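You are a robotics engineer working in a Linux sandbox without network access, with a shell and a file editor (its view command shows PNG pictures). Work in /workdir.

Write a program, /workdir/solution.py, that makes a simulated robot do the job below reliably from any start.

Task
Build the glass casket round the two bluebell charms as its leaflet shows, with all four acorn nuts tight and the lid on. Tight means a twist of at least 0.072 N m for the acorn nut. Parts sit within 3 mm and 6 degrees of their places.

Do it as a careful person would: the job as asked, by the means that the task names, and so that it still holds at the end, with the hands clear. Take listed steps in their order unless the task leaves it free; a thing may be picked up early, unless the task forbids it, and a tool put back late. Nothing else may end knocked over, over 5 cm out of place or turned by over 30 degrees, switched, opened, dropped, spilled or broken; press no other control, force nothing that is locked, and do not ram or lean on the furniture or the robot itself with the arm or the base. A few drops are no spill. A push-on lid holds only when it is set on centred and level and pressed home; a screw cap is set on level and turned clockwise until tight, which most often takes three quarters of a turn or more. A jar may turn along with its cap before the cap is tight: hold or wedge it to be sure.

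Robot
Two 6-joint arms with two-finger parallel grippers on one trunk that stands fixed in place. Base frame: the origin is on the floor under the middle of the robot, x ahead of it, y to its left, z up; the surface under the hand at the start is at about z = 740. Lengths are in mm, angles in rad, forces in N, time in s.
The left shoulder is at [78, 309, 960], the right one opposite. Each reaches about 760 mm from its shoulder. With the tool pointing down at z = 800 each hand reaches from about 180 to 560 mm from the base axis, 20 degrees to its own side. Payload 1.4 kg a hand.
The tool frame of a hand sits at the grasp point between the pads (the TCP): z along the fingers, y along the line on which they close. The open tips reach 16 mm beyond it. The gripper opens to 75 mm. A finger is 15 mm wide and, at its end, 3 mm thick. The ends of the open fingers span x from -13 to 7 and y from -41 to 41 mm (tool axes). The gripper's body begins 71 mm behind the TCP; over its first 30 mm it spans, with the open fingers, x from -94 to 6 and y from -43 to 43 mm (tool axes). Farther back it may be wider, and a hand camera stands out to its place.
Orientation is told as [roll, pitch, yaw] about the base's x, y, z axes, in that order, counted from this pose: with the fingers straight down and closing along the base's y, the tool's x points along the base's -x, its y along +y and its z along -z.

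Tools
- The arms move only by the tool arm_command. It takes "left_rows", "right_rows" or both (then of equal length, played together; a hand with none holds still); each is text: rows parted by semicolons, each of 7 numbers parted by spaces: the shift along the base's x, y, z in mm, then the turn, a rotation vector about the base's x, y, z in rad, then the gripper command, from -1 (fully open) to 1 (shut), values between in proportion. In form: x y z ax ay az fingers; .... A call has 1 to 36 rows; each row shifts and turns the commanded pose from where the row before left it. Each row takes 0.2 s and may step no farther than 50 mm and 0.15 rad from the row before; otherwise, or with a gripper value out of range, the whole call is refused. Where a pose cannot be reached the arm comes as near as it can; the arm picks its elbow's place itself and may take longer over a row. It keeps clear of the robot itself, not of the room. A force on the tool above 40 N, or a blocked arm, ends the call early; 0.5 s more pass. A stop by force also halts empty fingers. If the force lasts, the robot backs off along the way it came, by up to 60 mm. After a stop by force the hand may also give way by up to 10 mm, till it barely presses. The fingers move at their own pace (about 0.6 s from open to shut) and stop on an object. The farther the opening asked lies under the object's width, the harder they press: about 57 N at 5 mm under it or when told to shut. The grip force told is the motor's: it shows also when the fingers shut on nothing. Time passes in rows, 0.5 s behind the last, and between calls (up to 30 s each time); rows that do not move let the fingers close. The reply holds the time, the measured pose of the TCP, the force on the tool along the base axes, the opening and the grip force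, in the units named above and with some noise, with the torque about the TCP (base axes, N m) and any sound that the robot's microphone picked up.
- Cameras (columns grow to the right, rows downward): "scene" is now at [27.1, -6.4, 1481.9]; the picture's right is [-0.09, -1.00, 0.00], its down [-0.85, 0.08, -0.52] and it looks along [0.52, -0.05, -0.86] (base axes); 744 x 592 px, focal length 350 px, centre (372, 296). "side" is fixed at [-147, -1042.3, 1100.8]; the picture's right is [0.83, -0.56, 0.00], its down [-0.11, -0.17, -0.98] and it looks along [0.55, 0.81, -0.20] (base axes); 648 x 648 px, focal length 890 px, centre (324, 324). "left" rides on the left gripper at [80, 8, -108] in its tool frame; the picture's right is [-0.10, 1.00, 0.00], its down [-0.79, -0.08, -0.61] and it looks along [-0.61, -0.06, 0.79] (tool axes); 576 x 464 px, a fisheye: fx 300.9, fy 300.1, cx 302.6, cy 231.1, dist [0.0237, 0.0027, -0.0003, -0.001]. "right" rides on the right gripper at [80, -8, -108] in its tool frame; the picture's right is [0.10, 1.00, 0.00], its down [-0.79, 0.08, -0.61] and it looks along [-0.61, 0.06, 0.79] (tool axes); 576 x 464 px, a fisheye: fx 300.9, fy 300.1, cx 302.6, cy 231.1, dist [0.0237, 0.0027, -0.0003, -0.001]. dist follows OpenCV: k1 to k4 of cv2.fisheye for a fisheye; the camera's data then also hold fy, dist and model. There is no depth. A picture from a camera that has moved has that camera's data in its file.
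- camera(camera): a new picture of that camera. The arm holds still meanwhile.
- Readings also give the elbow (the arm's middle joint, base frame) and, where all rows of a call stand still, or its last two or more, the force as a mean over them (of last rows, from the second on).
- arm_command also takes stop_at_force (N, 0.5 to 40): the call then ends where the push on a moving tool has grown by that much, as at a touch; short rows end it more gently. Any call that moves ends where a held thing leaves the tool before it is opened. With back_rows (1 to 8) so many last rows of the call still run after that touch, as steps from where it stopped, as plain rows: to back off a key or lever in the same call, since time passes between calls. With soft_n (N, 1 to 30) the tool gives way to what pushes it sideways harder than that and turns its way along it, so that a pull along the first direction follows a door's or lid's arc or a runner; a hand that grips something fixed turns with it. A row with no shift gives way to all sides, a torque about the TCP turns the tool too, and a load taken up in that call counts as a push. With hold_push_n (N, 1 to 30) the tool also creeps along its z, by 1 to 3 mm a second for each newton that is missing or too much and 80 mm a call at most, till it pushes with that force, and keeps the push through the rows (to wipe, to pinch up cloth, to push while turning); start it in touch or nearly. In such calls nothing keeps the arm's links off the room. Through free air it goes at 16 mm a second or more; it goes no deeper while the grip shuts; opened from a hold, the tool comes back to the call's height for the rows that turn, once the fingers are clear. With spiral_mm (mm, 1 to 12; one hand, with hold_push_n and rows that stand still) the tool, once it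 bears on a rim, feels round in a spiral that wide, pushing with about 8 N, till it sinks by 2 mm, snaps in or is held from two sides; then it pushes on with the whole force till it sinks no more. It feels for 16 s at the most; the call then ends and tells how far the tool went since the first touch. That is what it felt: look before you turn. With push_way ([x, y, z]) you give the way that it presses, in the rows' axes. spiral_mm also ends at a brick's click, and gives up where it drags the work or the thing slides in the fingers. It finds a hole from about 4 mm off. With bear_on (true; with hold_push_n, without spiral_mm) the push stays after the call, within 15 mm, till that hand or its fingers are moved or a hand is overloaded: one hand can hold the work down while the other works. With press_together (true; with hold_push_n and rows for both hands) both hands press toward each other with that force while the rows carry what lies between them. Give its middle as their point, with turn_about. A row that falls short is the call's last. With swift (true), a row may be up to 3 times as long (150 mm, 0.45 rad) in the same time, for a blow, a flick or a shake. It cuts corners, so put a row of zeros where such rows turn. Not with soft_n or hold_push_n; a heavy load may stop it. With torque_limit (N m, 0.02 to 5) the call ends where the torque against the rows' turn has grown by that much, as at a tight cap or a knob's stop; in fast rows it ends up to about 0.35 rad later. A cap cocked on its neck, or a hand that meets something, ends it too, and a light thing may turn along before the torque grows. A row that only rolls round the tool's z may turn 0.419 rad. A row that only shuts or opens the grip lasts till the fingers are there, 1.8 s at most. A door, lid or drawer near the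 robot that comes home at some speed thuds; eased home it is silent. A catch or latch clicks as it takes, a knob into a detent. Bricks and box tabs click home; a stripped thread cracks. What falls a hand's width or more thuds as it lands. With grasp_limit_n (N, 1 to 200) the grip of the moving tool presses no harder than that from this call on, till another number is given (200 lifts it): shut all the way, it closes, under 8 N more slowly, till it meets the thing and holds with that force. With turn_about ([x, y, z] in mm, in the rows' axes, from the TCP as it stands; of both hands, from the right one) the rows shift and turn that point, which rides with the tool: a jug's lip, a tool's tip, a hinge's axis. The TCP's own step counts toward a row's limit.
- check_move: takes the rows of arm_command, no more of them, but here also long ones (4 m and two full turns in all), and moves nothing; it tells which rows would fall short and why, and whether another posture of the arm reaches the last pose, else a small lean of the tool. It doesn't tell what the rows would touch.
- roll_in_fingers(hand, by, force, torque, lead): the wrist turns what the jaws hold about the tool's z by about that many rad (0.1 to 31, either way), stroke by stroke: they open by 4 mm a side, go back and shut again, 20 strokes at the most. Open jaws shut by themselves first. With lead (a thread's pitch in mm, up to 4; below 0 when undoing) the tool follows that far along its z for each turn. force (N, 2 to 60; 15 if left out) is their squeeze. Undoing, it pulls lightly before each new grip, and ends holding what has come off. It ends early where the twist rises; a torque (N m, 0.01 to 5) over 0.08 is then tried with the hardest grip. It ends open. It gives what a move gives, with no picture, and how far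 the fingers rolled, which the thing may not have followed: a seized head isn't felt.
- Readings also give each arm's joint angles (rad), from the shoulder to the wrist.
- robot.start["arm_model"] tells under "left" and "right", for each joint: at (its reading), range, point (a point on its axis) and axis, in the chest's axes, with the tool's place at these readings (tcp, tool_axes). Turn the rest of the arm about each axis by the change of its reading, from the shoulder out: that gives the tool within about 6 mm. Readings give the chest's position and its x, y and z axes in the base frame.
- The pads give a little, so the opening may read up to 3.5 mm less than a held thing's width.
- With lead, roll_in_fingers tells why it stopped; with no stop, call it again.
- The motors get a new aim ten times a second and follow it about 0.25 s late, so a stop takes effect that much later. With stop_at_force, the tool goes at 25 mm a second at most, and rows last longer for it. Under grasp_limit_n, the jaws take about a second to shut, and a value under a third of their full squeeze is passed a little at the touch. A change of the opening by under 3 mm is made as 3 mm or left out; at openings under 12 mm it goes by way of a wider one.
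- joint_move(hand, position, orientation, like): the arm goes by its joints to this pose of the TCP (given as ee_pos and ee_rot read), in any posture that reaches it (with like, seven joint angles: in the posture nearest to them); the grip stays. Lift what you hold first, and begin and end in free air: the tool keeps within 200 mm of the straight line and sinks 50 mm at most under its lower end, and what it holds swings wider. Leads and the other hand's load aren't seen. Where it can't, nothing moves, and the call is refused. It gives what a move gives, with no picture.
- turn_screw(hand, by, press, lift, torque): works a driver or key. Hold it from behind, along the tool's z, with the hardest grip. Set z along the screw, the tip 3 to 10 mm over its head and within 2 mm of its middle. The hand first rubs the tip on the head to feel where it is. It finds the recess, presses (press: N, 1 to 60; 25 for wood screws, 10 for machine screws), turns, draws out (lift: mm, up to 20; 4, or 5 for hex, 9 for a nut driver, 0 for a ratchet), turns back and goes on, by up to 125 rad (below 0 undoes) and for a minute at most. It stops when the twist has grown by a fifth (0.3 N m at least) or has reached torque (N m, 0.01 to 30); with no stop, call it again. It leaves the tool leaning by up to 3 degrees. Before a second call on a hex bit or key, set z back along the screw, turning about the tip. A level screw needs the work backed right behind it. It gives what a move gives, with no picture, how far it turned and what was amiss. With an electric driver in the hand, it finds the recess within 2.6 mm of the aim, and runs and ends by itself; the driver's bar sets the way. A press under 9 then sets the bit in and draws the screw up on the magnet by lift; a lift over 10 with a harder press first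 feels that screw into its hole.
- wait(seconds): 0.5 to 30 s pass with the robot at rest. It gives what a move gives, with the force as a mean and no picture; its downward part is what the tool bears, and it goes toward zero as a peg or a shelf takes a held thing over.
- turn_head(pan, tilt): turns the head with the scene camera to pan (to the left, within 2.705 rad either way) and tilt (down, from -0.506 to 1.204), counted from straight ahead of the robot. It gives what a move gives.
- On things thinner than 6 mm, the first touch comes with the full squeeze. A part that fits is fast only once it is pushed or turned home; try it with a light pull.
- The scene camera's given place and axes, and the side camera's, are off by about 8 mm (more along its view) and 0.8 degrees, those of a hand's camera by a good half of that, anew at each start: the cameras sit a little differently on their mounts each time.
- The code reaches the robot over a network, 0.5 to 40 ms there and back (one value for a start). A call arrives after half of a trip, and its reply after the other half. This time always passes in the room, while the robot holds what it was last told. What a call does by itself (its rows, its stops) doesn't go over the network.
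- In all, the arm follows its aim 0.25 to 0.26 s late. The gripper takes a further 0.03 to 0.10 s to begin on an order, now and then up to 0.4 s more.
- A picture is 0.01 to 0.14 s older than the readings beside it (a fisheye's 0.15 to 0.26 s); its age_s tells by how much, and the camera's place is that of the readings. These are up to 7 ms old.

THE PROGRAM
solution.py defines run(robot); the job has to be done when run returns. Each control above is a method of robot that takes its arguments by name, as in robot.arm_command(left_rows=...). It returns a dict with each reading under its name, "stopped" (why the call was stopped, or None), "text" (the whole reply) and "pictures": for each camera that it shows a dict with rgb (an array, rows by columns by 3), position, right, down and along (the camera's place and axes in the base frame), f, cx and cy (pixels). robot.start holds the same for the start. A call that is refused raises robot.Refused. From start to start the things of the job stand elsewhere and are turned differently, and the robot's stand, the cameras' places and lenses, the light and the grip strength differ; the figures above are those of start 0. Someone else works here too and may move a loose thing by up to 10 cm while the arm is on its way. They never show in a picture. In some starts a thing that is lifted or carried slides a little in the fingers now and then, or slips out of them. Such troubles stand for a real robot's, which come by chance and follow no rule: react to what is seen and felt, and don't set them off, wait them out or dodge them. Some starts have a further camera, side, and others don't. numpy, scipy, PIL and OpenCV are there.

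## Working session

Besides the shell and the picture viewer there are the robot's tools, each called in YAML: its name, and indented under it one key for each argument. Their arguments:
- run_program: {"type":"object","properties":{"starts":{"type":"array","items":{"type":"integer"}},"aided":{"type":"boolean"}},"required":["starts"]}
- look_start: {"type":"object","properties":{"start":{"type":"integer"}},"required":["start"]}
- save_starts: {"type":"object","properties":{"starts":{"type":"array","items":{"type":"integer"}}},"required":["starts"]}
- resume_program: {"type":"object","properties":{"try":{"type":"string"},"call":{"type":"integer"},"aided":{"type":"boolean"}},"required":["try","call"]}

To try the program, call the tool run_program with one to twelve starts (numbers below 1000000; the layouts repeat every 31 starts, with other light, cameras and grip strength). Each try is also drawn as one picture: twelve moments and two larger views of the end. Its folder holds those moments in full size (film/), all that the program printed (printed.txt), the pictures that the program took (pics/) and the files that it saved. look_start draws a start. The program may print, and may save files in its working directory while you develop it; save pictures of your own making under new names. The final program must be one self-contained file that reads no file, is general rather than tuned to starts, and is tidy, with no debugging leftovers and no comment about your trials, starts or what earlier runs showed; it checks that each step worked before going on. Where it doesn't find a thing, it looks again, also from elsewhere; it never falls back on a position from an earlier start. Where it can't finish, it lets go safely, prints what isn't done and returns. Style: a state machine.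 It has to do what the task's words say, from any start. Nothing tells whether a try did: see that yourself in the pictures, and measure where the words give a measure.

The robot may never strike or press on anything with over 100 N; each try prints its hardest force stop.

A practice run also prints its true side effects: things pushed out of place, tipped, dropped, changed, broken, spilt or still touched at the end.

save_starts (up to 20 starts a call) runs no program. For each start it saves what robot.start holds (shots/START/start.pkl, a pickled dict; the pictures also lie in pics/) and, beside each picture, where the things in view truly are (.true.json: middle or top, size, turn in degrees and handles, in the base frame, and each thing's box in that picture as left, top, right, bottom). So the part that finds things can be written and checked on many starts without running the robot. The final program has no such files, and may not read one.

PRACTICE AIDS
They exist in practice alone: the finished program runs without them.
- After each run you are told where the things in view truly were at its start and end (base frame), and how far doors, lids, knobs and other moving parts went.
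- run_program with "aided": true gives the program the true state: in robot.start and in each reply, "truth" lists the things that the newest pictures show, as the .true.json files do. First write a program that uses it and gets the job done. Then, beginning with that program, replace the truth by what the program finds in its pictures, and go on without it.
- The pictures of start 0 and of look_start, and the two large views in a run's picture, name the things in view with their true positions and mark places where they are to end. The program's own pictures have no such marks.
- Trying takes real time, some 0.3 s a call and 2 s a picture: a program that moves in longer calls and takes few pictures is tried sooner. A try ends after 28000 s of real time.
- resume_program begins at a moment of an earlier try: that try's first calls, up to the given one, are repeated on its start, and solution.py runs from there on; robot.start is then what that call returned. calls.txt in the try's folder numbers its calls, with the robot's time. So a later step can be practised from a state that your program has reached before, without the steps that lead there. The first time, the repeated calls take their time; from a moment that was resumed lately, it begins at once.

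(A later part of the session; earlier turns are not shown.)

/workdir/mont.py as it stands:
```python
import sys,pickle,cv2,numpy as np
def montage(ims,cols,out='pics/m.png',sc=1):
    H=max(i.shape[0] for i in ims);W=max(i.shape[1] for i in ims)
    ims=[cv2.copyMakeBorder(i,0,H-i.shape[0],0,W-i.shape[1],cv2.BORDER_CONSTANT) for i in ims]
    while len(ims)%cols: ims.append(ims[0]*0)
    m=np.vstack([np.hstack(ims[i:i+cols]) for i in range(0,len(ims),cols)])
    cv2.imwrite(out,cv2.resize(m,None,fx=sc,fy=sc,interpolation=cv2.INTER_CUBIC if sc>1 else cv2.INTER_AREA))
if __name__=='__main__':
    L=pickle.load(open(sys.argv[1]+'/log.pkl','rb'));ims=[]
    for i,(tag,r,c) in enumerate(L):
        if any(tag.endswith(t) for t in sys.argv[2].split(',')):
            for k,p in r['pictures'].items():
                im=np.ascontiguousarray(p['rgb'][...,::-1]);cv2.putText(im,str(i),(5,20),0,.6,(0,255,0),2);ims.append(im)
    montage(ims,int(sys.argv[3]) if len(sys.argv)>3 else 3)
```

```bash
cd /workdir; cat src/e_scene.py src/f_sight.py src/f_small.py
```

```text
# ---------------------------------------------------------------- what is on the table

def centred(x, y, low, high):
    return (-x, -y, low), (x, y, high)


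def pane_shape(half):
    shape = Shape()
    add_pane(shape, half)
    return shape


SHAPES = {"base": base_shape(), "rim": rim_shape(), "lid": lid_shape(), "cushion": cushion_shape(),
          "disc": disc_shape(), "bail": add_bail(Shape()), "charm": add_bail(disc_shape()),
          "nut": Turned(NUT_PROFILE), "rack": rack_shape((0, 0, 0, 0)),
          "long pane": pane_shape(54), "short pane": pane_shape(34)}
SOLIDS = {
    "base": [centred(65, 45, 0, FLOOR)] + [((x - 6, y - 6, 0), (x + 6, y + 6, POST_TOP)) for x, y in STUDS]
    + [((x - 2, y - 2, 0), (x + 2, y + 2, STUD_TOP)) for x, y in STUDS],
    "rim": [centred(64, 44, 0, RIM_THICK)],
    "lid": [centred(56, 36, 0, 10), centred(7, 7, 0, 26)],
    "cushion": [centred(49, 29, 0, 12)],
    "charm": [centred(16.5, 7, 0, 8), centred(7, 16.5, 0, 8), centred(13, 13, 0, 11), ((0, -5, 2), (35, 5, 7))],
    "nut": [centred(6, 6, 0, 14), centred(3, 3, 0, 18)],
    "rack": [centred(65, 95, 0, BOARD)] + [((-29, y - 8, 0), (29, y + 8, 20)) for y in (-72, -24, 24, 72)],
    "long pane": [centred(54, 1.5, 0, PANE_HEIGHT)],
    "short pane": [centred(34, 1.5, 0, PANE_HEIGHT)],
    "rim board": [centred(70, 50, 0, BOARD)] + [((x - 4, -46, 0), (x + 4, 46, RIM_REST)) for x in (-36, 36)],
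    "nut board": [centred(135, 35, 0, BOARD)],
}


class Thing:
    def __init__(self, kind, T, solids=None):
        self.kind, self.pose, self.anchor = kind, T, None
        self.solids = np.array(SOLIDS[kind] if solids is None else solids, float)
        self.parts = {}

    parts = {}

    @property
    def shape(self):
        if not self.parts:
            return SHAPES[self.kind]
        shape = Shape().join(SHAPES[self.kind], np.eye(4))
        for part, seat in self.parts.items():
            shape.join(part.shape, seat, edges=part.kind == "rim" or self.kind == "rack")
        return shape

    def put(self, T):
        """Sets the pose of the thing and of the parts that it carries."""
        self.pose = T
        for part, seat in self.parts.items():
            part.pose = T @ seat

    @property
    def middle(self):
        return apply(self.pose, self.solids[0].mean(0))

    def corners(self):
        return apply(self.pose, box_corners(self.solids[:, 0].min(0), self.solids[:, 1].max(0)))

    @property
    def place(self):
        return self.pose[:3, 3]

    def distance(self, points):
        """How far each point is outside the thing."""
        local = apply(inv(self.pose), points)[:, None]
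        outside = np.maximum(self.solids[:, 0] - local, local - self.solids[:, 1])
        return (norm(np.maximum(outside, 0), axis=2) + np.minimum(outside.max(2), 0)).min(1)

    def skin(self, pitch=9.0):
        """Points all over the thing's boxes, in its own frame."""
        grids = [itertools.product(*(np.linspace(a, b, int((b - a) / pitch) + 2) for a, b in zip(low, high)))
                 for low, high in self.solids]
        return np.array([point for grid in grids for point in grid])


class Scene:
    def __init__(self):
        self.things, self.outline = [], None

    def add(self, kind, T, solids=None):
        self.things.append(Thing(kind, T, solids))
        return self.things[-1]

    def all(self, *kinds):
        return [thing for thing in self.things if thing.kind in kinds]

    def one(self, kind):
        return self.all(kind)[0]

    def free_around(self, points, ignore=()):
        """For points on the table, the distance to the nearest thing or edge."""
        inside = [cv2.pointPolygonTest(self.outline, (float(x), float(y)), True) for x, y in points]
        points = np.c_[points, np.full(len(points), TABLE + 4)]
        return np.min([inside] + [thing.distance(points) for thing in self.things if thing not in ignore], axis=0)

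    def clearance(self, points, ignore=(), table=True):
        """The least distance of the points from the things and the table."""
        least = min(points[:, 2].min() - TABLE, 40) if table else 40
        for thing in self.things:
            if thing in ignore:
                continue
            corners = thing.corners()
            near = points[((points > corners.min(0) - least) & (points < corners.max(0) + least)).all(1)]
            if len(near):
                least = min(least, thing.distance(near).min())
            if least <= 0:
                break
        return least


# ---------------------------------------------------------------- moving among the things

SPARE = 18.0


class Hand(Arm):
    """An arm that knows the scene and what it holds."""

    def __init__(self, rig, name):
        super().__init__(rig, name)
        self.scene, self.held, self.hold = rig.scene, None, None

    def points(self, gap=None):
        points = hand_points(self.gap if gap is None else gap)
        return points if self.held is None else np.vstack([points, apply(self.hold, self.held.skin())])

    def room(self, T, gap=None, ignore=(), table=True):
        return self.scene.clearance(apply(T, self.points(gap)), (*ignore, self.held), table)

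    def way_room(self, goals):
        """The least clearance on the way that `swing` takes through the poses."""
        points, least = self.points(), 40
        joints = [inverse(self.side, T)[0] for T in (self.pose, *goals)]
        for q0, q1 in zip(joints, joints[1:]):
            for u in np.linspace(0, 1, int(abs(q1 - q0).max() / 0.04) + 3)[1:]:
                least = min(least, self.scene.clearance(apply(forward(self.side, q0 + (q1 - q0) * u), points), [self.held]))
                if least < 0:
                    return least
        return least

    def within_reach(self, T):
        """The pose, drawn toward the shoulder as far as it has to be."""
        inward = -np.r_[unit(T[:2, 3] - shoulder(self.side)[:2]), 0]
        for _ in range(30):
            if inverse(self.side, T)[1] > SPARE:
                break
            T = shift(*4 * inward) @ T
        return T

    def raised(self, T, level):
        return self.within_reach(shift(z=max(level - apply(T, self.points())[:, 2].min(), 0)) @ T)

    def travel(self, goal):
        """Goes to a pose, over the things where the direct way is not clear."""
        other = self.rig.other(self)
        if not other.parked and not other.busy:
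            other.park()
        self.parked = False
        self._route(goal)

    def _route(self, goal):
        wanted = min(20, self.room(self.pose) - 1.5, self.room(goal) - 1.5)
        ways = [[goal]] + [[self.raised(self.pose, level), self.raised(goal, level), goal]
                           for level in range(780, 961, 30)]
        way = next((way for way in ways if self.way_room(way) >= wanted
                    and (len(way) == 1 and norm(between(self.pose, goal)[:3]) < 60
                         or self.way_room_aloft(way) >= 18)), None)
        way = way or max(ways[2:], key=self.way_room)
        if not self.aim_known and self.room(self.pose) < 12 and len(way) > 1:
            self.glide(way[0], pace=20, hold=0)
        if self.room(self.pose) >= 12:
            self.regain_aim()
        stopped = self.swing(way, pace=36 if self.held is None else 24)
        if self.held is not None:
            self.held.put(self.pose @ self.hold)
        if stopped:
            raise Trouble("the %s arm was stopped: %s" % (self.name, stopped))

    def way_room_aloft(self, way):
        """The least clearance on the long stretch of a way."""
        start, end = (self.pose, way[0]) if len(way) == 1 else way[:2]
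        points, (q0, q1) = self.points(), (inverse(self.side, T)[0] for T in (start, end))
        return min(self.scene.clearance(apply(forward(self.side, q0 + (q1 - q0) * u), points), [self.held])
                   for u in np.linspace(0, 1, int(abs(q1 - q0).max() / 0.04) + 3))

    def park(self):
        self._route(hand_pose((230, 470 * self.side, 970), 0.7 * self.side))
        self.parked = True

    parked = busy = False

    def viewpoint(self, target, turn=0.0, tilt=0.0, lean=0.0, distance=90.0, aside=(15, 0)):
        """A clear pose within reach, near the one asked for, from which the camera sees the target."""
        for more_tilt, more_distance in sorted(itertools.product(np.arange(0, 0.9, 0.1), range(0, 160, 15)),
                                               key=lambda more: more[0] * 150 + more[1]):
            for less_turn in (1, 0.7, 0.4, 0):
                T = hand_pose((0, 0, 0), self.azimuth(target) + turn * less_turn, tilt + more_tilt, lean)
                T[:3, 3] = target - T[:3, :3] @ (*aside, distance + more_distance)
                if self.spare(T) > SPARE and self.distance(T[:3, 3]) > 170 and self.room(T) > 20:
                    return T
        raise Trouble("the %s hand finds no place to look from" % self.name)


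# ---------------------------------------------------------------- finding the large parts again

def in_sight(view, thing, share=0.55, within=300):
    eye = apply(inv(thing.pose), view.pose[:3, 3])
    return norm(eye) < within and len(edge_pixels(view, thing.shape, thing.pose)[0]) > share * len(thing.shape.edges(eye)[0])


RESTING = (20, 20, 0.2, 0.002, 0.002, 0.15)


def sight(rig, view, thing, span=12, least=0.3):
    """Fits a part that stands level on the table or its board, and learns from it. Tells whether it was found."""
    shape, held = thing.shape, view.arm.held
    clear = view if held is None else view.without(held.corners())
    fit = search(clear, shape, thing.pose, span)
    if fit.score < least or slant(fit.pose) > 12 * DEG:
        return False
    thing.anchor = rig.learn(view, fit, TABLE + RIM_REST * (thing.kind == "rim"), thing.anchor)
    for other in rig.scene.things:
        if other.anchor is not None:
            other.put(flat(*rig.anchors[other.anchor]))
    clear.pose = view.pose
    thing.put(levelled(refine([clear], shape, fit.pose, RESTING, 3, thing.pose).pose))
    return True


CALIBRATION_VIEWS = ((0, 0.3, 0, 130), (-0.9, 0.1, 0.2, 110), (-1.8, 0, -0.2, 90), (-0.7, 0.7, 0, 80), (0, -0.4, 0.1, 80),
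                     (0.6, 0.6, -0.1, 90), (1.8, 0.1, 0.2, 90), (1.0, -0.3, -0.2, 80), (0, 0, 0, 70))


def calibrate(rig, arm, things):
    """Looks at known parts from many sides, to learn the arm's errors and its camera's seat."""
    things = sorted(things, key=lambda thing: arm.distance(thing.place))
    views = []
    for k, (turn, tilt, lean, distance) in enumerate(CALIBRATION_VIEWS):
        target = things[0] if tilt < 0 else things[k % len(things)]
        arm.travel(arm.viewpoint(target.place + (0, 0, 15), turn, tilt, lean, distance + 40 * (k < 2)))
        views.append(arm.look())
        if k == 1:
            arm.find_mount(views)
        for view in views if k == 1 else views[-1:] if k > 1 else ():
            for thing in things:
                view.pose = arm.true(view.q, view.slack) @ arm.mount
                if in_sight(view, thing):
                    sight(rig, view, thing, 45 if k < 4 else 15)
    arm.find_mount(views)


# ---------------------------------------------------------------- finding charms and nuts from close by

def span_of(view, place, mm):
    return int(mm * view.focal[0] / norm(place - view.pose[:3, 3])) + 2


def levels_at(scene, place, margin):
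    """The heights at which a small thing may lie there: on the table, on the nuts' board, or either."""
    local = [abs(apply(inv(board.pose), place)[:2]) - board.solids[0, 1, :2] for board in scene.all("nut board")]
    outside = min((side.max() for side in local), default=0)
    return [TABLE] * bool(outside > -margin) + [TABLE + BOARD] * bool(outside < margin)


def bail_merit(view, T):
    """How well the picture shows a dark bail where a charm at pose T would have it."""
    points, uv, _, normal = edge_pixels(view, SHAPES["bail"], T)
    if len(points) < 4:
        return 0.0
    core = np.c_[np.minimum(points[:, 0], BAIL[0]), 0 * points[:, 0], points[:, 2]]
    inside, outside = (view.sample(view.pixel(apply(T, core + (points - core) * k))[None])[0] for k in (0.45, 1.7))
    darker = np.log((outside[:, 1:].sum(1) + 8) / (inside[:, 1:].sum(1) + 8))
    return np.clip(darker, -0.2, 0.45).sum() / 20


def fit_charm(views, place, levels, spread=15):
    """A charm lying near that place, level or leaning on something. The last view counts most."""
    views = [view.lit(place) for view in views]
    view, disc = views[-1], SHAPES["disc"]
    guesses = [flat(*place[:2], z, 0) for z in levels]
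    level = best(refine([view], disc, T, RESTING, 4) for T in slide(view, disc, guesses, span_of(view, place, spread), True))
    if level.pose is None:
        return level
    middle, leaning = apply(level.pose, (0, 0, 5)), []
    for a in np.arange(8) * np.pi / 4:
        start = pose(rot(rz(a)[:, 0] * 20 * DEG), view.on_level(view.pixel(middle), TABLE + 11)) @ shift(z=-5)
        leaning.append(refine(views, disc, start, (20, 20, 1, 0.1, 0.1, 0.01), 6))
    leaning = best(fit for fit in leaning if 6 * DEG < slant(fit.pose) < 40 * DEG)
    rival = np.mean([refine([v], disc, level.pose, RESTING, 4).score for v in views])
    fit, free = (leaning, (20, 20, 0.2, 0.004, 0.004, 0.1)) if leaning.score > rival + 0.02 else (level, RESTING)
    turns = [fit.pose @ pose(rz(a)) for a in np.arange(0, 360, 3) * DEG]
    merits = [np.mean([bail_merit(v, T) for v in views]) for T in turns]
    fit = refine([view], SHAPES["charm"], turns[np.argmax(merits)], free, 3)
    fit.bail = max(merits)
    return fit


def lying(place, yaw, level):
    """Pose of a nut that lies with its middle at that place and its dome toward yaw."""
    return pose(rz(yaw) @ ry(np.pi / 2), (*place[:2], level + 6.45)) @ shift(z=-NUT_MIDDLE)


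NUT_MIDDLE = 7.0


def outline_match(view, T, span):
    """Slides a nut's outline over the brass in the picture. Gives the match and the shift in pixels."""
    outline = cv2.convexHull(view.pixel(apply(T, SHAPES["nut"].skin)).astype(np.float32))[:, 0]
    corner, size = np.floor(outline.min(0)) - 4, np.ptp(outline, axis=0).astype(int) + 10
    fine = np.zeros(4 * size[::-1], np.uint8)
    cv2.fillConvexPoly(fine, np.round(((outline - corner + 0.5) * 4 - 0.5) * 8).astype(np.int32), 255, shift=3)
    inside = cv2.resize(fine, size, interpolation=cv2.INTER_AREA).astype(np.float32) / 255
    around = cv2.dilate(inside, cv2.getStructuringElement(cv2.MORPH_ELLIPSE, (7, 7))) - inside
    grid = np.dstack(np.meshgrid(*(corner[i] - span + np.arange(size[i] + 2 * span) for i in (0, 1))))
    yellow, shown = view.sample(grid)[..., 0], view.shows(grid)
    full = max(np.sort((yellow * shown).ravel())[-int(0.35 * inside.sum()) - 1], 34)
    brass = np.clip((yellow / full - 0.62) / 0.22, -1, 1) * shown
    match = cv2.matchTemplate(brass.astype(np.float32), inside - 0.7 * around, cv2.TM_CCORR) / (inside + 0.7 * around).sum()
    away = norm(np.indices(match.shape) - span, axis=0) / span
    y, x = np.unravel_index((match - 0.1 * away ** 2 - (away > 1)).argmax(), match.shape)
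    return match[y, x], np.array([x, y]) - span


def hole_merit(view, T):
    """Where the flat end of a nut at pose T faces the camera: whether its dark hole is there."""
    facing = np.clip((unit(T[:3, 3] - view.pose[:3, 3]) @ T[:3, 2] - 0.1) / 0.3, 0, 1)
    spots = [(x, y, 0.8) for x in (-1, 0, 1) for y in (-1, 0, 1)] + list(SHAPES["nut"].skin[40:160:4] * (0.6, 0.6, 1))
    light = view.sample(view.pixel(apply(T, spots))[None])[0].sum(1)
    return facing * np.clip((0.55 - np.sort(light[:9])[2] / (np.percentile(light[9:], 75) + 1)) / 0.2, -1, 1)


def fit_nut(views, place, levels, spread=15):
    """A nut lying or standing near that place, in a few views. The last one gives the pose."""
    brass, fits = [view.brass() for view in views], []
    for level in levels:
        for T in [flat(*place[:2], level, 0)] + [lying(place, yaw, level) for yaw in np.arange(16) * np.pi / 8]:
            middle, poses, score = apply(T, (0, 0, NUT_MIDDLE)), [], 0
            for view, yellow in zip(views, brass):
                match, move = outline_match(yellow, T, span_of(view, middle, spread))
                poses.append(shift(*(view.on_level(view.pixel(middle) + move, middle[2]) - middle)) @ T)
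                score += (match + 0.1 * hole_merit(view, poses[-1])) / len(views)
            fits.append((score, poses))
    finer = []
    for score, poses in sorted(fits, key=lambda fit: -fit[0])[:6]:
        free = (20, 20, 0.02, 0.002, 0.002, 0.002 if slant(poses[0]) < 0.5 else 0.12)
        parts = [refine([view], SHAPES["nut"], T, free, 3) for view, T in zip(brass, poses)]
        score += np.mean([part.score + 0.1 * hole_merit(view, part.pose) for view, part in zip(views, parts)])
        apart = between(parts[0].pose @ shift(z=NUT_MIDDLE), parts[-1].pose @ shift(z=NUT_MIDDLE))
        finer.append(Fit(parts[-1].pose, score - 0.03 * max(norm(apart[:3]) - 2, 0) - 0.3 * max(abs(apart[5]) - 0.1, 0)))
    return best(finer)
```

```bash
cd /workdir; cat src/g_handling.py src/h_worker.py
```

```text
# ---------------------------------------------------------------- ways to hold the parts

TIP_CORNERS = np.array([(6.7, 0, 16.8), (-4.2, 0, 16.2)])
TILTS = np.arange(-20, 46, 5) * DEG
QUARTERS = np.arange(4) * np.pi / 2
HALVES = QUARTERS[::2]


class Grip:
    """The tool's pose on a thing, with the width between the pads and the opening to come in with."""

    def __init__(self, point, yaw, tilt, depth, floor, width, opening, force, cost=0.0):
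        T = hand_pose((0, 0, 0), yaw, tilt)
        T[:3, 3] = point - T[:3, :3] @ (1, 0, 16.5 - depth)
        T[2, 3] += max(floor - apply(T, TIP_CORNERS)[:, 2].min(), 0)
        self.pose, self.tilt, self.width, self.opening, self.force, self.cost = T, tilt, width, opening, force, cost


def grips(thing):
    if thing.kind == "base":
        return [Grip((x, y, 47), yaw, tilt, 12, 0, 12, 34, 60, abs(tilt) * 10)
                for x, y in STUDS for yaw in QUARTERS for tilt in TILTS]
    if thing.kind == "cushion":
        return [Grip((0, 0, 8), yaw, tilt, 3, 5.5, 58, 75, 14, abs(tilt - 0.1) * 10) for yaw in HALVES for tilt in TILTS]
    if thing.kind == "charm":
        return [Grip((0, 0, 5.5), yaw + turn, tilt, 2, 3.3, 34, 46, 25, abs(tilt) * 10 + abs(turn) * 2)
                for yaw in HALVES for turn in np.arange(-45, 46, 15) * DEG for tilt in TILTS]
    if thing.kind == "lid":
        return [Grip((0, 0, 21), yaw, tilt, 7, 12, 14, 34, 40, abs(tilt) * 10)
                for yaw in np.arange(12) * np.pi / 6 for tilt in TILTS]
    if thing.kind == "rim":
        bars = [(x, y, 0) for x in (-15, 0, 15) for y in (37.5, -37.5)]
        bars += [(x, y, np.pi / 2) for x in (57.5, -57.5) for y in (-15, 0, 15)]
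        return [Grip((x, y, 2), along + yaw, tilt, 5, -4, 13, 24, 60, abs(tilt) * 8 + np.hypot(x, y) / 15 - 2.5)
                for x, y, along in bars for yaw in HALVES for tilt in TILTS]
    if thing.kind == "nut":
        return upright_nut_grips(TILTS) if slant(thing.pose) < 0.5 else lying_nut_grips()
    return [Grip((0, 0, PANE_HEIGHT - 7), yaw, tilt, 8, 0, 3, 20, 50, abs(tilt) * 10) for yaw in HALVES for tilt in TILTS]


def upright_nut_grips(tilts):
    return [Grip((0, 0, 5), yaw, tilt, 3.2, 1.8, 12.8, 26, 30, abs(tilt) * 10)
            for yaw in np.arange(24) * np.pi / 12 for tilt in tilts]


def lying_nut_grips():
    """Grips across a lying nut. `pointing` tells how far the fingers lean toward its flat end."""
    choices = []
    for yaw, skew, tilt in itertools.product(HALVES, np.arange(-80, 81, 20) * DEG, np.arange(-35, 46, 5) * DEG):
        width = 12.8 * np.cos(skew) + 16 * abs(np.sin(skew))
        grip = Grip((0, 0, 6.4), yaw + skew, tilt, 5.6, 0.8, 12.8, width + 14, 30, abs(tilt) * 4 + abs(skew) * 15)
        grip.skew, grip.pointing = skew, -tilt * np.cos(yaw)
        if abs(skew) < 0.01:
            grip.pose[0, 3] -= apply(grip.pose, TIP_CORNERS)[:, 0].min() + NUT_MIDDLE - 0.6 if grip.pointing > 0.2 else 2
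        grip.pose = inv(lying((0, 0), 0, 0)) @ grip.pose
        choices.append(grip)
    return choices


class Plan:
    def __init__(self, arm, grip, target, cost):
        self.arm, self.grip, self.target, self.cost = arm, grip, target, cost


def reach_cost(arm, T):
    spare = arm.spare(T)
    return np.inf if spare < 8 or arm.distance(T[:3, 3]) < 130 else max(45 - spare, 0) ** 2 / 150


def room_cost(scene, T, gap, thing):
    """How tight it is for the hand to come down to a pose."""
    points = apply(T, hand_points(gap))
    ignore = [thing, *thing.parts]
    room = min(scene.clearance(points + (0, 0, z), ignore, table=False) for z in (0, 12, 30))
    room = min(room, apply(T, BULK_POINTS)[:, 2].min() - TABLE - 5)
    return np.inf if room < 0.5 else max(7 - room, 0) ** 2 / 4


def plan(rig, thing, targets, choices=None, arms=None):
    """The best arm and grip to bring a thing to one of the targets (pose, cost), or None."""
    chosen, least, picks = None, np.inf, []
    for arm, grip in itertools.product(arms or rig.arms, grips(thing) if choices is None else choices):
        picks.append((grip.cost + reach_cost(arm, thing.pose @ grip.pose), arm, grip))
    for cost, arm, grip in sorted(picks, key=lambda pick: pick[0]):
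        if cost >= least:
            break
        cost += room_cost(rig.scene, thing.pose @ grip.pose, grip.opening, thing)
        if cost >= least:
            continue
        ends = [(cost + extra + reach_cost(arm, target @ grip.pose), target)
                for target, extra in (targets(grip) if callable(targets) else targets) if cost + extra < least]
        for total, target in sorted(ends, key=lambda end: end[0])[:60]:
            if total >= least:
                break
            total += room_cost(rig.scene, target @ grip.pose, grip.width + 6, thing)
            if total < least:
                chosen, least = Plan(arm, grip, target, total), total
    return chosen


def endings(rig, thing, targets, choices, count=30):
    """The best ways to hold a thing at the targets: (cost, arm, grip)."""
    ways = sorted(((grip.cost + extra + reach_cost(arm, target @ grip.pose), arm, grip, target)
                   for arm, grip, (target, extra) in itertools.product(rig.arms, choices, targets)), key=lambda way: way[0])
    found = []
    for cost, arm, grip, target in ways:
        if cost == np.inf or len(found) == count:
            break
        cost += room_cost(rig.scene, target @ grip.pose, grip.width + 6, thing)
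        if cost < np.inf:
            found.append((cost, arm, grip))
    return found


def onward_cost(ways, T):
    return min((cost + reach_cost(arm, T @ grip.pose) for cost, arm, grip in ways), default=np.inf)


# ---------------------------------------------------------------- picking up and setting down

def above(arm, T, height):
    return arm.within_reach(shift(z=height) @ T)


def grasp(arm, thing, grip, within=(1.5, 1.5, 1.0)):
    """Comes down on a thing from just above, and shuts the hand on it."""
    goal = thing.pose @ grip.pose
    if arm.glide(shift(z=3) @ goal, hold=1):
        raise Trouble("the hand met something over the " + thing.kind)
    arm.settle(goal, within, 1.0 * DEG, 5)
    gap = arm.shut(grip.force)
    if not grip.width - 5 < gap < grip.opening - 6:
        release(arm, grip.opening)
        raise Trouble("the fingers missed the " + thing.kind)
    hold = inv(arm.pose) @ thing.pose
    hold[1, 3] -= apply(hold, grip.pose[:3, 3])[1]
    arm.held, arm.hold, arm.width, thing.anchor = thing, hold, gap, None


def release(arm, opening, rise=45):
    if arm.held is not None:
        arm.held.put(arm.pose @ arm.hold)
    arm.held = None
    arm.open_to(opening)
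    arm.rise(rise, 15)


def press_down(arm, goal, press=3.0, beyond=8.0, follow=True):
    """Lowers the hand until it bears on something or is beyond the goal. Tells how far above the goal it ends."""
    if arm.pose[2, 3] - goal[2, 3] > 9:
        arm.glide(shift(z=4) @ goal, pace=6, hold=1)
    for _ in range(12):
        before, lag = arm.pose, arm.reading[2, 3] - arm.aim[2, 3]
        move = (goal[:3, 3] - before[:3, 3]) * (follow and lag < 4)
        arm.nudge((*np.clip(move[:2], -0.7, 0.7), -2.5), hold=1)
        bears = arm.reading[2, 3] - arm.aim[2, 3] > 4.5 + press and before[2, 3] - arm.pose[2, 3] < 0.8
        if bears or arm.pose[2, 3] < goal[2, 3] - beyond:
            break
    return arm.pose[2, 3] - goal[2, 3]


def wiggle(arm, radius):
    """Works the hand round in a small spiral and back to its middle, keeping its push."""
    u = np.arange(1, 25) / 24
    size, angle = radius * np.minimum(np.sqrt(u / 0.7), (1 - u) / 0.3), 8 * np.pi * u
    arm.send([moved(arm.aim, np.array([r * np.cos(a), r * np.sin(a), 0, 0, 0, r / 300 * np.sin(2.3 * a)]))
              for r, a in zip(size, angle)], hold=1)


# ---------------------------------------------------------------- fetching and seating parts

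class Lost(Trouble):
    """A part is not where it was last seen."""

    def __init__(self, thing, why="is not where it was"):
        super().__init__("the %s %s" % (thing.kind, why))
        self.thing = thing


GRID = np.array(list(itertools.product(range(160, 620, 12), range(-480, 481, 12))), float)


class Worker(Rig):
    """Handles single parts, looking before each grasp and each fit."""

    @property
    def base(self):
        return self.scene.one("base")

    def carrier(self, thing):
        return next((other for other in self.scene.things if thing in other.parts), None)

    def nearest_arm(self, place):
        return min(self.arms, key=lambda arm: arm.distance(place))

    def study(self, thing):
        """Looks at a charm or nut from two sides."""
        arm, views = self.nearest_arm(thing.middle), []
        for turn in (0.7, -0.9):
            arm.travel(arm.viewpoint(thing.middle, turn, distance=55, aside=(0, 0)))
            views.append(arm.look())
            self.fit_small(views, thing, 25 if len(views) == 1 else 8)
        thing.studied = True

    def fit_small(self, views, thing, spread):
        levels = levels_at(self.scene, thing.middle, spread)
        fit = (fit_nut if thing.kind == "nut" else fit_charm)(views, thing.middle, levels, spread)
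        if fit.score < (0.55 if thing.kind == "nut" else 0.18):
            raise Lost(thing)
        thing.pose = fit.pose

    def confirm(self, view, thing):
        """Corrects a part's pose by a look from just above it."""
        before, carrier = thing.pose, self.carrier(thing)
        if carrier is not None:
            found = sight(self, view, carrier)
            fit = refine([view], thing.shape, thing.pose, (2, 0.3, 0.05, 0.01, 0.002, 0.005), 4, axes=thing.pose[:3, :3])
            thing.pose, found = fit.pose, found and fit.score > 0.25
        elif thing.kind == "nut":
            match, move = outline_match(view.brass(), thing.pose, span_of(view, thing.middle, 6))
            sight_line = view.ray(view.pixel(thing.middle) + move) @ view.pose[:3, :3].T
            miss = np.cross(sight_line, np.cross(view.pose[:3, 3] - thing.middle, sight_line))
            thing.pose, found = shift(*miss[:2]) @ thing.pose, match > 0.35
        elif thing.kind == "charm":
            view = view.lit(thing.place)
            start = slide(view, thing.shape, [thing.pose], span_of(view, thing.middle, 6), True)
            fit = best(refine([view], thing.shape, T, (20, 20, 0.2, 0.002, 0.002, 0.03), 3) for T in start)
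            found = fit.score > 0.18
            thing.pose = fit.pose if found else thing.pose
        else:
            found = sight(self, view, thing, 25)
        if not found:
            raise Lost(thing)
        return norm(thing.place - before[:3, 3])

    def fetch(self, thing, plan):
        """Picks a part up the way that the plan says, and lifts it clear."""
        arm, grip = plan.arm, plan.grip
        arm.grip = 1 - grip.opening / 37.5
        for _ in range(3):
            arm.travel(above(arm, thing.pose @ grip.pose, 28 if thing.kind in ("nut", "charm") else 42))
            if self.confirm(arm.look(), thing) < 8:
                break
        grasp(arm, thing, grip)
        carrier = self.carrier(thing)
        if carrier is not None:
            del carrier.parts[thing]
            carrier.anchor = None
        arm.rise(30)
        self.still_held(arm)
        return arm

    def still_held(self, arm):
        if arm.gap < arm.width - min(3, 0.6 * arm.width):
            thing, arm.held = arm.held, None
            raise Lost(thing, "slipped out of the fingers")

    def check_hold(self, arm, view):
        """Corrects the pose of the held part in the fingers."""
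        self.still_held(arm)
        thing, T = arm.held, arm.pose @ arm.hold
        if "pane" in thing.kind:
            return
        spread = {"nut": (2, 0.3, 0.15, 0.002, 0.02, 0.002), "charm": (2, 0.5, 0.3, 0.01, 0.03, 0.03)}
        fit = refine([view.brass() if thing.kind == "nut" else view], thing.shape, T,
                     spread.get(thing.kind, (3, 1, 3, 0.03, 0.05, 0.02)), 6, axes=arm.pose[:3, :3])
        say('   hold', thing.kind, fit.score, fit.count, dif(arm.hold, inv(arm.pose) @ fit.pose))
        if fit.score > 0.2:
            arm.hold = inv(arm.pose) @ fit.pose

    def set_down(self, arm, target, opening):
        """Sets the held part on the table."""
        thing = arm.held
        arm.travel(above(arm, target @ inv(arm.hold), 25))
        self.still_held(arm)
        say('   down', press_down(arm, target @ inv(arm.hold), 0))
        release(arm, opening)
        thing.studied = False

    def line_up(self, arm, seat, height, within):
        """Brings the held part to that height over its seat in the casket, by looks."""
        def goal(z):
            return shift(z=z) @ self.base.pose @ seat @ inv(arm.hold)

        arm.travel(arm.within_reach(goal(height + 14)))
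        for k in range(4):
            view = arm.look()
            if not sight(self, view, self.base, 12 if k == 0 else 5, 0.25):
                raise Lost(self.base)
            self.check_hold(arm, view)
            miss = between(arm.pose @ arm.hold, goal(height) @ arm.hold)
            say('   miss', miss[:3], miss[3:] / DEG)
            if k and norm(miss[:2]) < within and abs(miss[5]) < within / 60:
                break
            if k == 0:
                arm.glide(goal(height + 1), pace=6, hold=1)
            arm.settle(goal(height), (0.6 * within, 0.6 * within, 1.5), within / 90, 8)
            arm.send([], hold=1)
        return goal(0)

    def lay_in(self, arm, seat, within):
        """Lowers the held part into a shallow seat."""
        goal = self.line_up(arm, seat, 4.5, within)
        self.base.anchor = None
        say('   lay', press_down(arm, goal, 0), dif(goal, arm.pose))

    def insert(self, arm, seat, entry, within, press=3.0):
        """Slides the held part to its seat. `entry` is how far above it the part begins to go in."""
        for _ in range(4):
            goal = self.line_up(arm, seat, entry + 2.5, within)
            self.base.anchor, inside = None, shift(z=entry - 3) @ goal
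            short = press_down(arm, inside, 1, beyond=1)
            say('   entry', short, dif(inside, arm.pose))
            for radius in (2.0, 3.5):
                if short > 0.5:
                    wiggle(arm, radius)
                    short = press_down(arm, inside, 2, beyond=1, follow=False)
                    say('   wiggle', short, dif(inside, arm.pose))
            if short <= 0.5:
                short = press_down(arm, goal, press)
                say('   end', short, dif(goal, arm.pose))
                if short < 2:
                    return
            arm.rise(entry + 14 + goal[2, 3] - arm.pose[2, 3], 6)
        raise Trouble("the %s does not go to its seat" % arm.held.kind)

    def spots(self, thing, radius, count=24):
        """Free places on the table that lie well for the arms, with what speaks against each."""
        free = self.scene.free_around(GRID, [thing])
        near, far = np.sort([norm(GRID - shoulder(arm.side)[:2], axis=1) for arm in self.arms], axis=0)
        cost = (np.maximum(near - 380, 0) + np.maximum(260 - near, 0)) / 25 + np.maximum(far - 400, 0) / 150
        cost += np.maximum(radius + 20 - free, 0) / 5
        cost[free < radius] = np.inf
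        found = []
        for _ in range(count):
            i = cost.argmin()
            if cost[i] < np.inf:
                found.append((GRID[i], cost[i]))
                cost[norm(GRID - GRID[i], axis=1) < 30] = np.inf
        return found

    def resting_poses(self, thing, radius, ways, lay):
        """Poses on the table from which one of the ways leads on, with their costs."""
        poses = [(lay(spot, yaw), cost) for spot, cost in self.spots(thing, radius) for yaw in np.arange(12) * np.pi / 6]
        poses = [(T, cost + onward_cost(ways, T)) for T, cost in poses]
        return sorted((entry for entry in poses if entry[1] < np.inf), key=lambda entry: entry[1])

    def uprighting(self, nut, ways):
        """A plan that stands a lying nut on its flat end, at a place from which one of the ways leads on."""
        spots = [(spot, cost + onward_cost(ways, flat(*spot, TABLE, 0))) for spot, cost in self.spots(nut, 25)]
        spots = sorted(spots, key=lambda entry: entry[1])[:8]

        def targets(grip):
            for lean in np.arange(0, 21, 5) * DEG:
                T = pose(ry(lean * np.sign(grip.pose[0, 2])), (0, 0, 6.2 * np.sin(lean)))
                if apply(T @ grip.pose, BULK_POINTS)[:, 2].min() > 9:
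                    for (spot, cost), yaw in itertools.product(spots, np.arange(18) * np.pi / 9):
                        yield flat(*spot, TABLE, yaw) @ T, cost + lean * 20

        return plan(self, nut, targets, [grip for grip in lying_nut_grips() if abs(grip.skew) < 0.01 and grip.pointing > 0.4])

    def shift_to(self, thing, chosen):
        self.set_down(self.fetch(thing, chosen), chosen.target, chosen.grip.opening)
```

```bash
cd /workdir; cat dev/dbg.py lib.py; for i in 9 10 11 12 13; do echo "#### x$i"; cat dev/x$i.py; done
```

```text
import pickle, time, traceback, io, base64, zlib
np.set_printoptions(precision=2, suppress=True, linewidth=170)
LOG=[]
CALLS=[0]
def say(*a): print('[%d]'%CALLS[0],*[np.round(x,2) if isinstance(x,(float,np.floating)) else x for x in a])
def show(T): return '(%.1f %.1f %.1f yaw %.1f slant %.1f)'%(*T[:3,3],heading(T)/DEG,slant(T)/DEG)
def dif(A,B):
    e=between(A,B);return '(%.2f %.2f %.2f | %.2f %.2f %.2f)'%(*e[:3],*e[3:]/DEG)
class Spy:
    def __init__(s,r): s.r=r; s.start=r.start; s.Refused=r.Refused; s.last_truth=None; s.see(r.start)
    def see(s,rep):
        if rep.get('truth'): s.last_truth=rep['truth']
    def __getattr__(s,n):
        def f(**k):
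            CALLS[0]+=1
            rep=getattr(s.r,n)(**k); s.see(rep)
            if rep.get('stopped'): say('STOP',n,rep['stopped'])
            if 'sound' in rep.get('text','') or 'hear' in rep.get('text',''): say('SOUND',[l for l in rep['text'].split('\n') if 'sound' in l or 'hear' in l])
            return rep
        return f
_look=Arm.look
def look(self,*a,**k):
    v=_look(self,*a,**k); v.index=CALLS[0]
    LOG.append(dict(index=v.index,arm=self.name,q=v.q,slack=v.slack,gap=v.gap,pose=v.pose,tool=self.pose,mount=self.mount,errors=self.errors.copy(),lens={k:x for k,x in v.picture.items()},
        things=[(t.kind,t.pose.copy()) for t in self.scene.things],hold=self.hold,truth=self.rig.robot.last_truth))
    LOG[-1]['lens']['rgb']=cv2.imencode('.png',v.rgb)[1]
    return v
Arm.look=look
def dump(): pickle.dump(LOG,open('log.pkl','wb'))
class _P(pickle.Pickler):
    def persistent_id(s,o):
        if isinstance(o,type) and globals().get(o.__name__) is o: return o.__name__
        if isinstance(o,Spy): return '!robot'
        if isinstance(o,View): return '!none'
def checkpoint(name,obj):
    f=io.BytesIO();_P(f).dump((CALLS[0],obj));open('ck_%s.pkl'%name,'wb').write(f.getvalue());say('CHECKPOINT',name)
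def restore(robot,data=None):
    class U(pickle.Unpickler):
        def persistent_load(s,i): return robot if i=='!robot' else None if i=='!none' else globals()[i]
    CALLS[0],obj=U(io.BytesIO(data or zlib.decompress(base64.b64decode(RESUME)))).load();return obj
def truth_of(robot,name): return [t for t in robot.last_truth if t['name']==name]
def truth_survey(rig):
    robot=rig.robot;sc=rig.scene
    for a in rig.arms: a.swing([hand_pose((230,470*a.side,970),.7*a.side)]);a.parked=True
    rig.call('turn_head',pan=0,tilt=.95);robot.camera(camera='scene')
    for n,k,z in(('casket base','base',740),('casket rim','rim',757),('casket lid','lid',740),('velvet cushion','cushion',740),('casket rim','rim board',740),('acorn board','nut board',740)):
        for t in truth_of(robot,n): sc.add(k,flat(*t['centre'][:2],z,(t['yaw']+90*(k=='nut board'))*DEG))
    ps=sorted(truth_of(robot,'long pane')+truth_of(robot,'short pane'),key=lambda t:t['centre'][0])
    c=np.mean([t['centre'] for t in ps],0);R=sc.add('rack',flat(*c[:2],740,ps[0]['yaw']*DEG))
    for k,t in enumerate(ps): R.parts[sc.add(t['name'],R.pose@shift(0,(k-1.5)*48,8))]=shift(0,(k-1.5)*48,8)
    for t in truth_of(robot,'bluebell charm'):
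        T=flat(*t['centre'][:2],t['centre'][2]-6,t['yaw']*DEG+np.pi/2);sc.add('charm',T)
    for t in truth_of(robot,'acorn nut'):
        sc.add('nut',shift(*t['centre'])@pose(rz(t['yaw']*DEG)@rx(t['tilt']*DEG))@shift(z=-9))
def guarded(f):
    def run(robot):
        t0=time.time()
        try: f(Spy(robot))
        except Exception: traceback.print_exc();print(traceback.format_exc()[-1500:])
        finally: dump();say('real time',time.time()-t0)
    return run
MOVES=[]
_send=Arm.send
def send(self,aims,hold=2,**o):
    q0=self.q;r=_send(self,aims,hold,**o)
    MOVES.append(dict(call=CALLS[0],arm=self.name,known=self.aim_known,q0=q0,q=self.q,qa=inverse(self.side,self.aim)[0],n=len(aims),hold=hold,force=self.force,pose=self.pose,gap=self.gap,opt=o));return r
Arm.send=send
_dump=dump
def dump(): _dump();pickle.dump(MOVES,open('moves.pkl','wb'))
_sight=sight
def sight(rig,view,thing,*a,**k):
    old=thing.pose;an=thing.anchor;r=_sight(rig,view,thing,*a,**k)
    if not QUIET or not r: say('sight',view.arm.name,thing.kind,r,dif(old,thing.pose),an,thing.anchor)
    return r
QUIET=False
import glob,pickle,json,sys,os,time
for f in sorted(glob.glob('/workdir/src/*.py')): exec(compile(open(f).read(),f,'exec'))
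np.set_printoptions(precision=2,suppress=True,linewidth=170)
from mont import montage
def show(T): return '(%.1f %.1f %.1f yaw %.1f slant %.1f)'%(*T[:3,3],heading(T)/DEG,slant(T)/DEG)
_logs={}
def logof(run):
    if run not in _logs: _logs[run]={e['index']:e for e in pickle.load(open(f'/workdir/runs/{run}/log.pkl','rb'))}
    return _logs[run]
def getview(run,i):
    e=logof(run)[i]
    if 'rgb' not in e['lens']: return oldview(run,i)
    v=View({**e['lens'],'rgb':cv2.imdecode(e['lens']['rgb'],1)});v.pose=e['pose'];v.e=e;v.gap=e['gap'];v.tool=e['tool'];v.index=i
    v.things={}
    for k,T in e['things']: v.things.setdefault(k,[]).append(T)
    for s in gripper_solids(e['gap']): v.hide(apply(inv(e['mount']),s))
    return v
def dif(A,B):
    e=between(A,B);return '(%.2f %.2f %.2f | %.2f %.2f %.2f)'%(*e[:3],*e[3:]/DEG)
def bgr(v): return np.ascontiguousarray(v.rgb[...,::-1])
def sheet(run,idx,cols=3,sc=1):
    ims=[]
    for i in idx or logof(run):
        a=bgr(getview(run,i));cv2.putText(a,str(i),(5,22),0,.7,(0,0,255),2);ims.append(a)
    montage(ims,cols,sc=sc)
def picfile(run,i):
    calls=[l.split() for l in open(f'/workdir/runs/{run}/calls.txt')];cams=[int(c[0]) for c in calls if 'camera' in c]
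    fs=sorted([f for f in glob.glob(f'/workdir/runs/{run}/pics/*.png') if int(os.path.basename(f).split('_')[0])>0],key=lambda f:int(os.path.basename(f).split('_')[0]))
    if len(fs)==len(cams): return fs[cams.index(i)]
    p=logof(run)[i]['lens']['position']
    return min(fs,key=lambda f:norm(np.array(json.load(open(f[:-4]+'.json')).get('position',(0,0,0)))-p))
def oldview(run,i):
    e=logof(run)[i];f=picfile(run,i)
    v=View({**e['lens'],'rgb':np.ascontiguousarray(cv2.imread(f)[...,::-1])});v.pose=e['pose'];v.e=e
    if 'mount' in e:
        v.gap=e['gap']
        for s in gripper_solids(e['gap']): v.hide(apply(inv(e['mount']),s))
    return v
def zoom(v,box,s,gain=1.3):
    x0,y0,x1,y1=box
    a=cv2.warpAffine(np.ascontiguousarray(v.rgb[...,::-1]),np.array([[1/s,0,x0],[0,1/s,y0]]),(int((x1-x0)*s),int((y1-y0)*s)),flags=cv2.INTER_CUBIC|cv2.WARP_INVERSE_MAP)
    return (255*(a/255.)**(1/gain)).astype(np.uint8)
def dots(a,uv,box,s,col,r=1):
    for u in np.reshape(uv,(-1,2)): cv2.circle(a,tuple(np.round((u-box[:2])*s*8).astype(int)),int(8*r),col,-1,cv2.LINE_AA,3)
def draw(v,shape,T,s=None,box=None,gain=1.3,W=750):
    P,uv,t,n=edge_pixels(v,shape,T);off,st=nearest_edges(v,uv,t,n,2,1)
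    box=np.array((*(uv.min(0)-10),*(uv.max(0)+10)) if box is None else box,float)
    s=s or W/max(box[2]-box[0],(box[3]-box[1])*1.3)
    a=zoom(v,box,s,gain);ok=(abs(off)<.7)&(st>0);dots(a,uv[ok],box,s,(0,255,0));dots(a,uv[~ok],box,s,(0,0,255));return a
def moves(run,lo=0,hi=1e9):
    for m in pickle.load(open(f'/workdir/runs/{run}/moves.pkl','rb')):
        if lo<=m['call']<=hi:
            s=1 if m['arm']=='left' else -1
            a=forward(s,m['qa']);r=forward(s,m['q'])
            print(m['call'],m['arm'][0],'K' if m['known'] else '?',m['n'],m['hold'],np.round(m['pose'][:3,3],1),'lag',np.round(r[:3,3]-a[:3,3],1),'F',m['force'],m['gap'],m['opt'] or '')
def load(path):
    G=globals()
    class U(pickle.Unpickler):
        def persistent_load(s,i): return None if i in('!robot','!none') else G[i]
    return U(open('/workdir/runs/'+path,'rb')).load()[1]
def plot(sc,extra=(),s=1.0,pts=()):
    a=np.full((int(800*s),int(1300*s),3),255,np.uint8)
    px=lambda P:np.round(np.c_[(550-P[:,1])*s,(900-P[:,0])*s]).astype(np.int32)
    if sc.outline is not None: cv2.polylines(a,[px(np.array(sc.outline))],True,(255,120,0),1)
    for side in(1,-1):
        for r in(460,525,680): cv2.circle(a,tuple(px(shoulder(side)[None])[0].tolist()),int(r*s),(220,220,220),1)
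    for t in list(sc.things)+list(extra):
        for lo,hi in t.solids: cv2.polylines(a,[cv2.convexHull(px(apply(t.pose,box_corners(lo,hi))))],True,(0,0,255) if t in extra else (0,0,0) if t.kind in SOLIDS else (0,150,0),1)
    for p in pts: cv2.circle(a,tuple(px(np.array(p)[None])[0].tolist()),3,(255,0,255),-1)
    return a
#### x9
def P(p): say('plan',p.arm.name,'tilt',p.grip.tilt/DEG,'cost',p.cost,show(p.target));return p
@guarded
def run(robot):
    w=restore(robot);w.__class__=Worker;sc=w.scene;sc.outline=np.float32([(305,390),(305,-900),(850,-900),(850,390)])
    B=w.base;C=sc.one('cushion');R=sc.one('rack')
    for t in sc.things: t.parts={}
    w.levels=[a[2] for a in w.anchors];w._solve()
    ps=sc.all('long pane','short pane');R.parts={p:shift(0,(k-1.5)*48,8) for k,p in enumerate(ps)};R.put(R.pose)
    M=sc.one('rim').pose@inv(flat(586,-115,757,-81*DEG))
    for t in sc.all('nut','charm','nut board','rim board'): t.pose=M@t.pose
    p=P(plan(w,C,[(B.pose@flat(0,0,FLOOR,d),0) for d in HALVES]));seat=inv(B.pose)@p.target
    a=w.fetch(C,p);w.seat(a,seat,2.3,.6);release(a,66,60);B.parts[C]=seat
    checkpoint('cushion',w)
    ways=(1,-1)
    for ch,x in zip(sc.all('charm'),(1,-1)):
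        T=[(B.pose@flat(x*RECESS,-.7*s,FLOOR+RECESS_FLOOR,s*np.pi/2),0) for s in ways]
        for _ in range(3):
            w.study(ch);say('charm',show(ch.pose));t0=time.time()
            p=plan(w,ch,T)
            if p and p.cost<10: break
            p=P(plan(w,ch,w.resting_poses(ch,36,endings(w,ch,T,grips(ch)),lambda s,y:flat(*s,TABLE,y))));say(time.time()-t0)
            w.shift_to(ch,p)
        P(p);seat=inv(B.pose)@p.target;ways=(np.sign(seat[1,0]),)
        a=w.fetch(ch,p);w.seat(a,seat,2.3,.7);release(a,40,60);B.parts[ch]=seat
        v=a.look();sight(w,v,B);f=refine([v],ch.shape,ch.pose,(2,2,.3,.01,.01,.05),4);say('charm',f.score,dif(ch.pose,f.pose))
    checkpoint('charms',w)
#### x10
def P(p): say('plan',p.arm.name,'tilt',p.grip.tilt/DEG,'cost',p.cost,show(p.target));return p
@guarded
def run(robot):
    w=restore(robot);sc=w.scene;B=w.base;R=sc.one('rack')
    free=[flat(0,s*37,FLOOR,0) for s in(1,-1)],[flat(s*57,0,FLOOR,np.pi/2) for s in(1,-1)]
    for pane in list(R.parts):
        F=free[pane.kind=='short pane']
        p=P(plan(w,pane,[(B.pose@T@pose(rz(d)),0) for T in F for d in HALVES]));seat=inv(B.pose)@p.target
        F[:]=[T for T in F if norm(T[:3,3]-seat[:3,3])>5]
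        a=w.fetch(pane,p);w.insert(a,seat,POST_TOP-FLOOR,.5);release(a,12);B.parts[pane]=seat
    checkpoint('panes',w)
    rim=sc.one('rim')
    p=P(plan(w,rim,[(B.pose@flat(0,0,POST_TOP,d),0) for d in HALVES]));seat=inv(B.pose)@p.target
    a=w.fetch(rim,p);w.insert(a,seat,STUD_TOP-POST_TOP,.6);release(a,24);B.parts[rim]=seat
    a.look();checkpoint('rim',w)
#### x11
def P(p): say('plan',p.arm.name,'tilt',p.grip.tilt/DEG,'cost',p.cost,show(p.target));return p
@guarded
def run(robot):
    w=restore(robot);sc=w.scene;B=w.base;R=sc.one('rack')
    sc.add('nut board',sc.one('rim').pose*0+flat(525,-252,740,-1*DEG))
    nut=sc.all('nut')[1];stud=STUDS[0]
    T=[(B.pose@flat(*stud,POST_TOP+RIM_THICK,0),0)];ways=endings(w,nut,T,upright_nut_grips([0]))
    for _ in range(4):
        w.study(nut);say('nut',show(nut.pose),nut.pose[:3,2]);t0=time.time()
        if slant(nut.pose)<.5: break
        p=P(w.uprighting(nut,ways));say(time.time()-t0,'pointing',p.grip.pointing/DEG)
        w.shift_to(nut,p)
    checkpoint('stood',(w,nut))
    stud=min(STUDS,key=lambda s:w.right.distance(apply(B.pose,(*s,0))))
    T=[(B.pose@flat(*stud,POST_TOP+RIM_THICK,y),0) for y in np.arange(24)*np.pi/12]
    p=P(plan(w,nut,T,upright_nut_grips([0])));seat=inv(B.pose)@p.target
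    a=w.fetch(nut,p);goal=w.line_up(a,seat,8,.5);say('q',a.q/DEG)
    checkpoint('over',(w,nut,a,goal))
    for i in range(7):
        a.nudge((0,0,-2),hold=1);say(dif(goal,a.pose),a.reading[2,3]-a.aim[2,3],a.force)
    a.look()
    checkpoint('on',(w,nut,a,goal))
    r=w.call('roll_in_fingers',hand=a.name,by=6.0,force=15,torque=.075,lead=.7);print(r['text']);say(dif(goal,a.pose));a.look()
#### x12
@guarded
def run(robot):
    w,nut,a,goal=restore(robot);B=w.base;seat=inv(B.pose)@goal@a.hold;stud=seat[:3,3]
    def at(c,yaw,z): return hand_pose((0,0,0),yaw)@shift(-1,0,0)+np.pad(np.array([[c[0]],[c[1]],[z]]),((0,1),(3,0)))
    def tq(): return np.round(w.reply[a.name+'_wrist_torque'][2],3)
    def turn(c,y0,y1,z,parts=3):
        out=[]
        for ys in np.array_split(np.linspace(y0,y1,int(abs(y1-y0)/.135)+2)[1:],parts):
            a.send([forward(a.side,a.motors(at(c,y,z))) for y in ys],hold=2)
            p=apply(a.pose,(1,0,0));out.append((tq(),*(p-(*c[:2],z)),*a.force))
        return np.array(out)
    c=apply(a.pose@a.hold,(0,0,0));z=a.pose[2,3];az=a.azimuth(c)
    lo,hi=[f(y for y in az+np.arange(-120,121,2)*DEG if a.spare(at(c,y,z))>10) for f in(min,max)];say('range',(lo-az)/DEG,(hi-az)/DEG)
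    y0=heading(a.pose@pose(DOWN))
    a.send([forward(a.side,a.motors(at(c,y0,z-7)))],hold=0)
    print(turn(c,y0,lo,z-7,2));a.held=None
    for k in range(7):
        a.grip=1-24/37.5;a.send([forward(a.side,a.motors(at(c,lo,z-2)))],hold=3)
        a.swing([at(c,lo,z+22)],hold=0);turn(c,lo,hi,z+22,1)
        v=a.look();old=B.pose;B.anchor=None;sight(w,v,B)
        tr=min(truth_of(robot,'acorn nut'),key=lambda t:-t['centre'][2])
        say('stroke',k,'base moved',dif(old,B.pose),tr['centre'],tr['yaw'],truth_of(robot,'casket base')[0]['yaw'])
        c=apply(B.pose,stud);zn=max(tr['centre'][2]-9,802)+c[2]-802;z=zn+2.5+16.8
        a.glide(at(c,hi,z+2),hold=1);a.settle(at(c,hi,z),(1.5,1.5,1.2),1*DEG,3);say('gap',a.shut(20),dif(at(c,hi,z),a.pose))
        a.send([forward(a.side,a.motors(at(c,hi,z-7)))],hold=0)
        print(turn(c,hi,lo,z-7))
    checkpoint('turned',(w,nut,a,c,z,lo,hi,stud))
#### x13
@guarded
def run(robot):
    w,nut,a,c,z,lo,hi,stud=restore(robot);B=w.base
    def at(c,yaw,z): return hand_pose((0,0,0),yaw)@shift(-1,0,0)+np.pad(np.array([[c[0]],[c[1]],[z]]),((0,1),(3,0)))
    def tq(): return np.round(w.reply[a.name+'_wrist_torque'][2],3)
    def turn(c,y0,y1,z,parts=3):
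        out=[]
        for ys in np.array_split(np.linspace(y0,y1,int(abs(y1-y0)/.135)+2)[1:],parts):
            a.send([forward(a.side,a.motors(at(c,y,z))) for y in ys],hold=2)
            p=apply(a.pose,(1,0,0));out.append((tq(),(inverse(a.side,a.aim)[0][5]-a.q[5])/DEG,wrap(heading(a.pose@pose(DOWN))-ys[-1])/DEG,*(p-(*c[:2],z)),*a.force))
        return np.array(out)
    lo=hi-70*DEG
    for k,F in enumerate((20,30,45,200)):
        c=apply(B.pose,stud);z=c[2]+2.5+16.8
        a.glide(at(c,hi,z+2),hold=1);a.settle(at(c,hi,z),(1.5,1.5,1.2),1*DEG,3);say('gap',a.shut(F),w.reply['right_grip_force'],dif(at(c,hi,z),a.pose))
        a.send([forward(a.side,a.motors(at(c,hi,z-7)))],hold=0)
        print(turn(c,hi,lo,z-7,5))
        a.grip=1-24/37.5;a.send([forward(a.side,a.motors(at(c,lo,z-2)))],hold=3)
        a.swing([at(c,lo,z+22)],hold=0);turn(c,lo,hi,z+22,1)
        v=a.look();old=B.pose;B.anchor=None;_sight(w,v,B,60)
        tr=min(truth_of(robot,'acorn nut'),key=lambda t:-t['centre'][2]);by=truth_of(robot,'casket base')[0]['yaw']
        say('F',F,'base moved',dif(old,B.pose),tr['centre'],tr['yaw'],by,'rel',tr['yaw']-by)
        if abs(wrap(by*DEG-heading(B.pose),np.pi))>.1: break
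```

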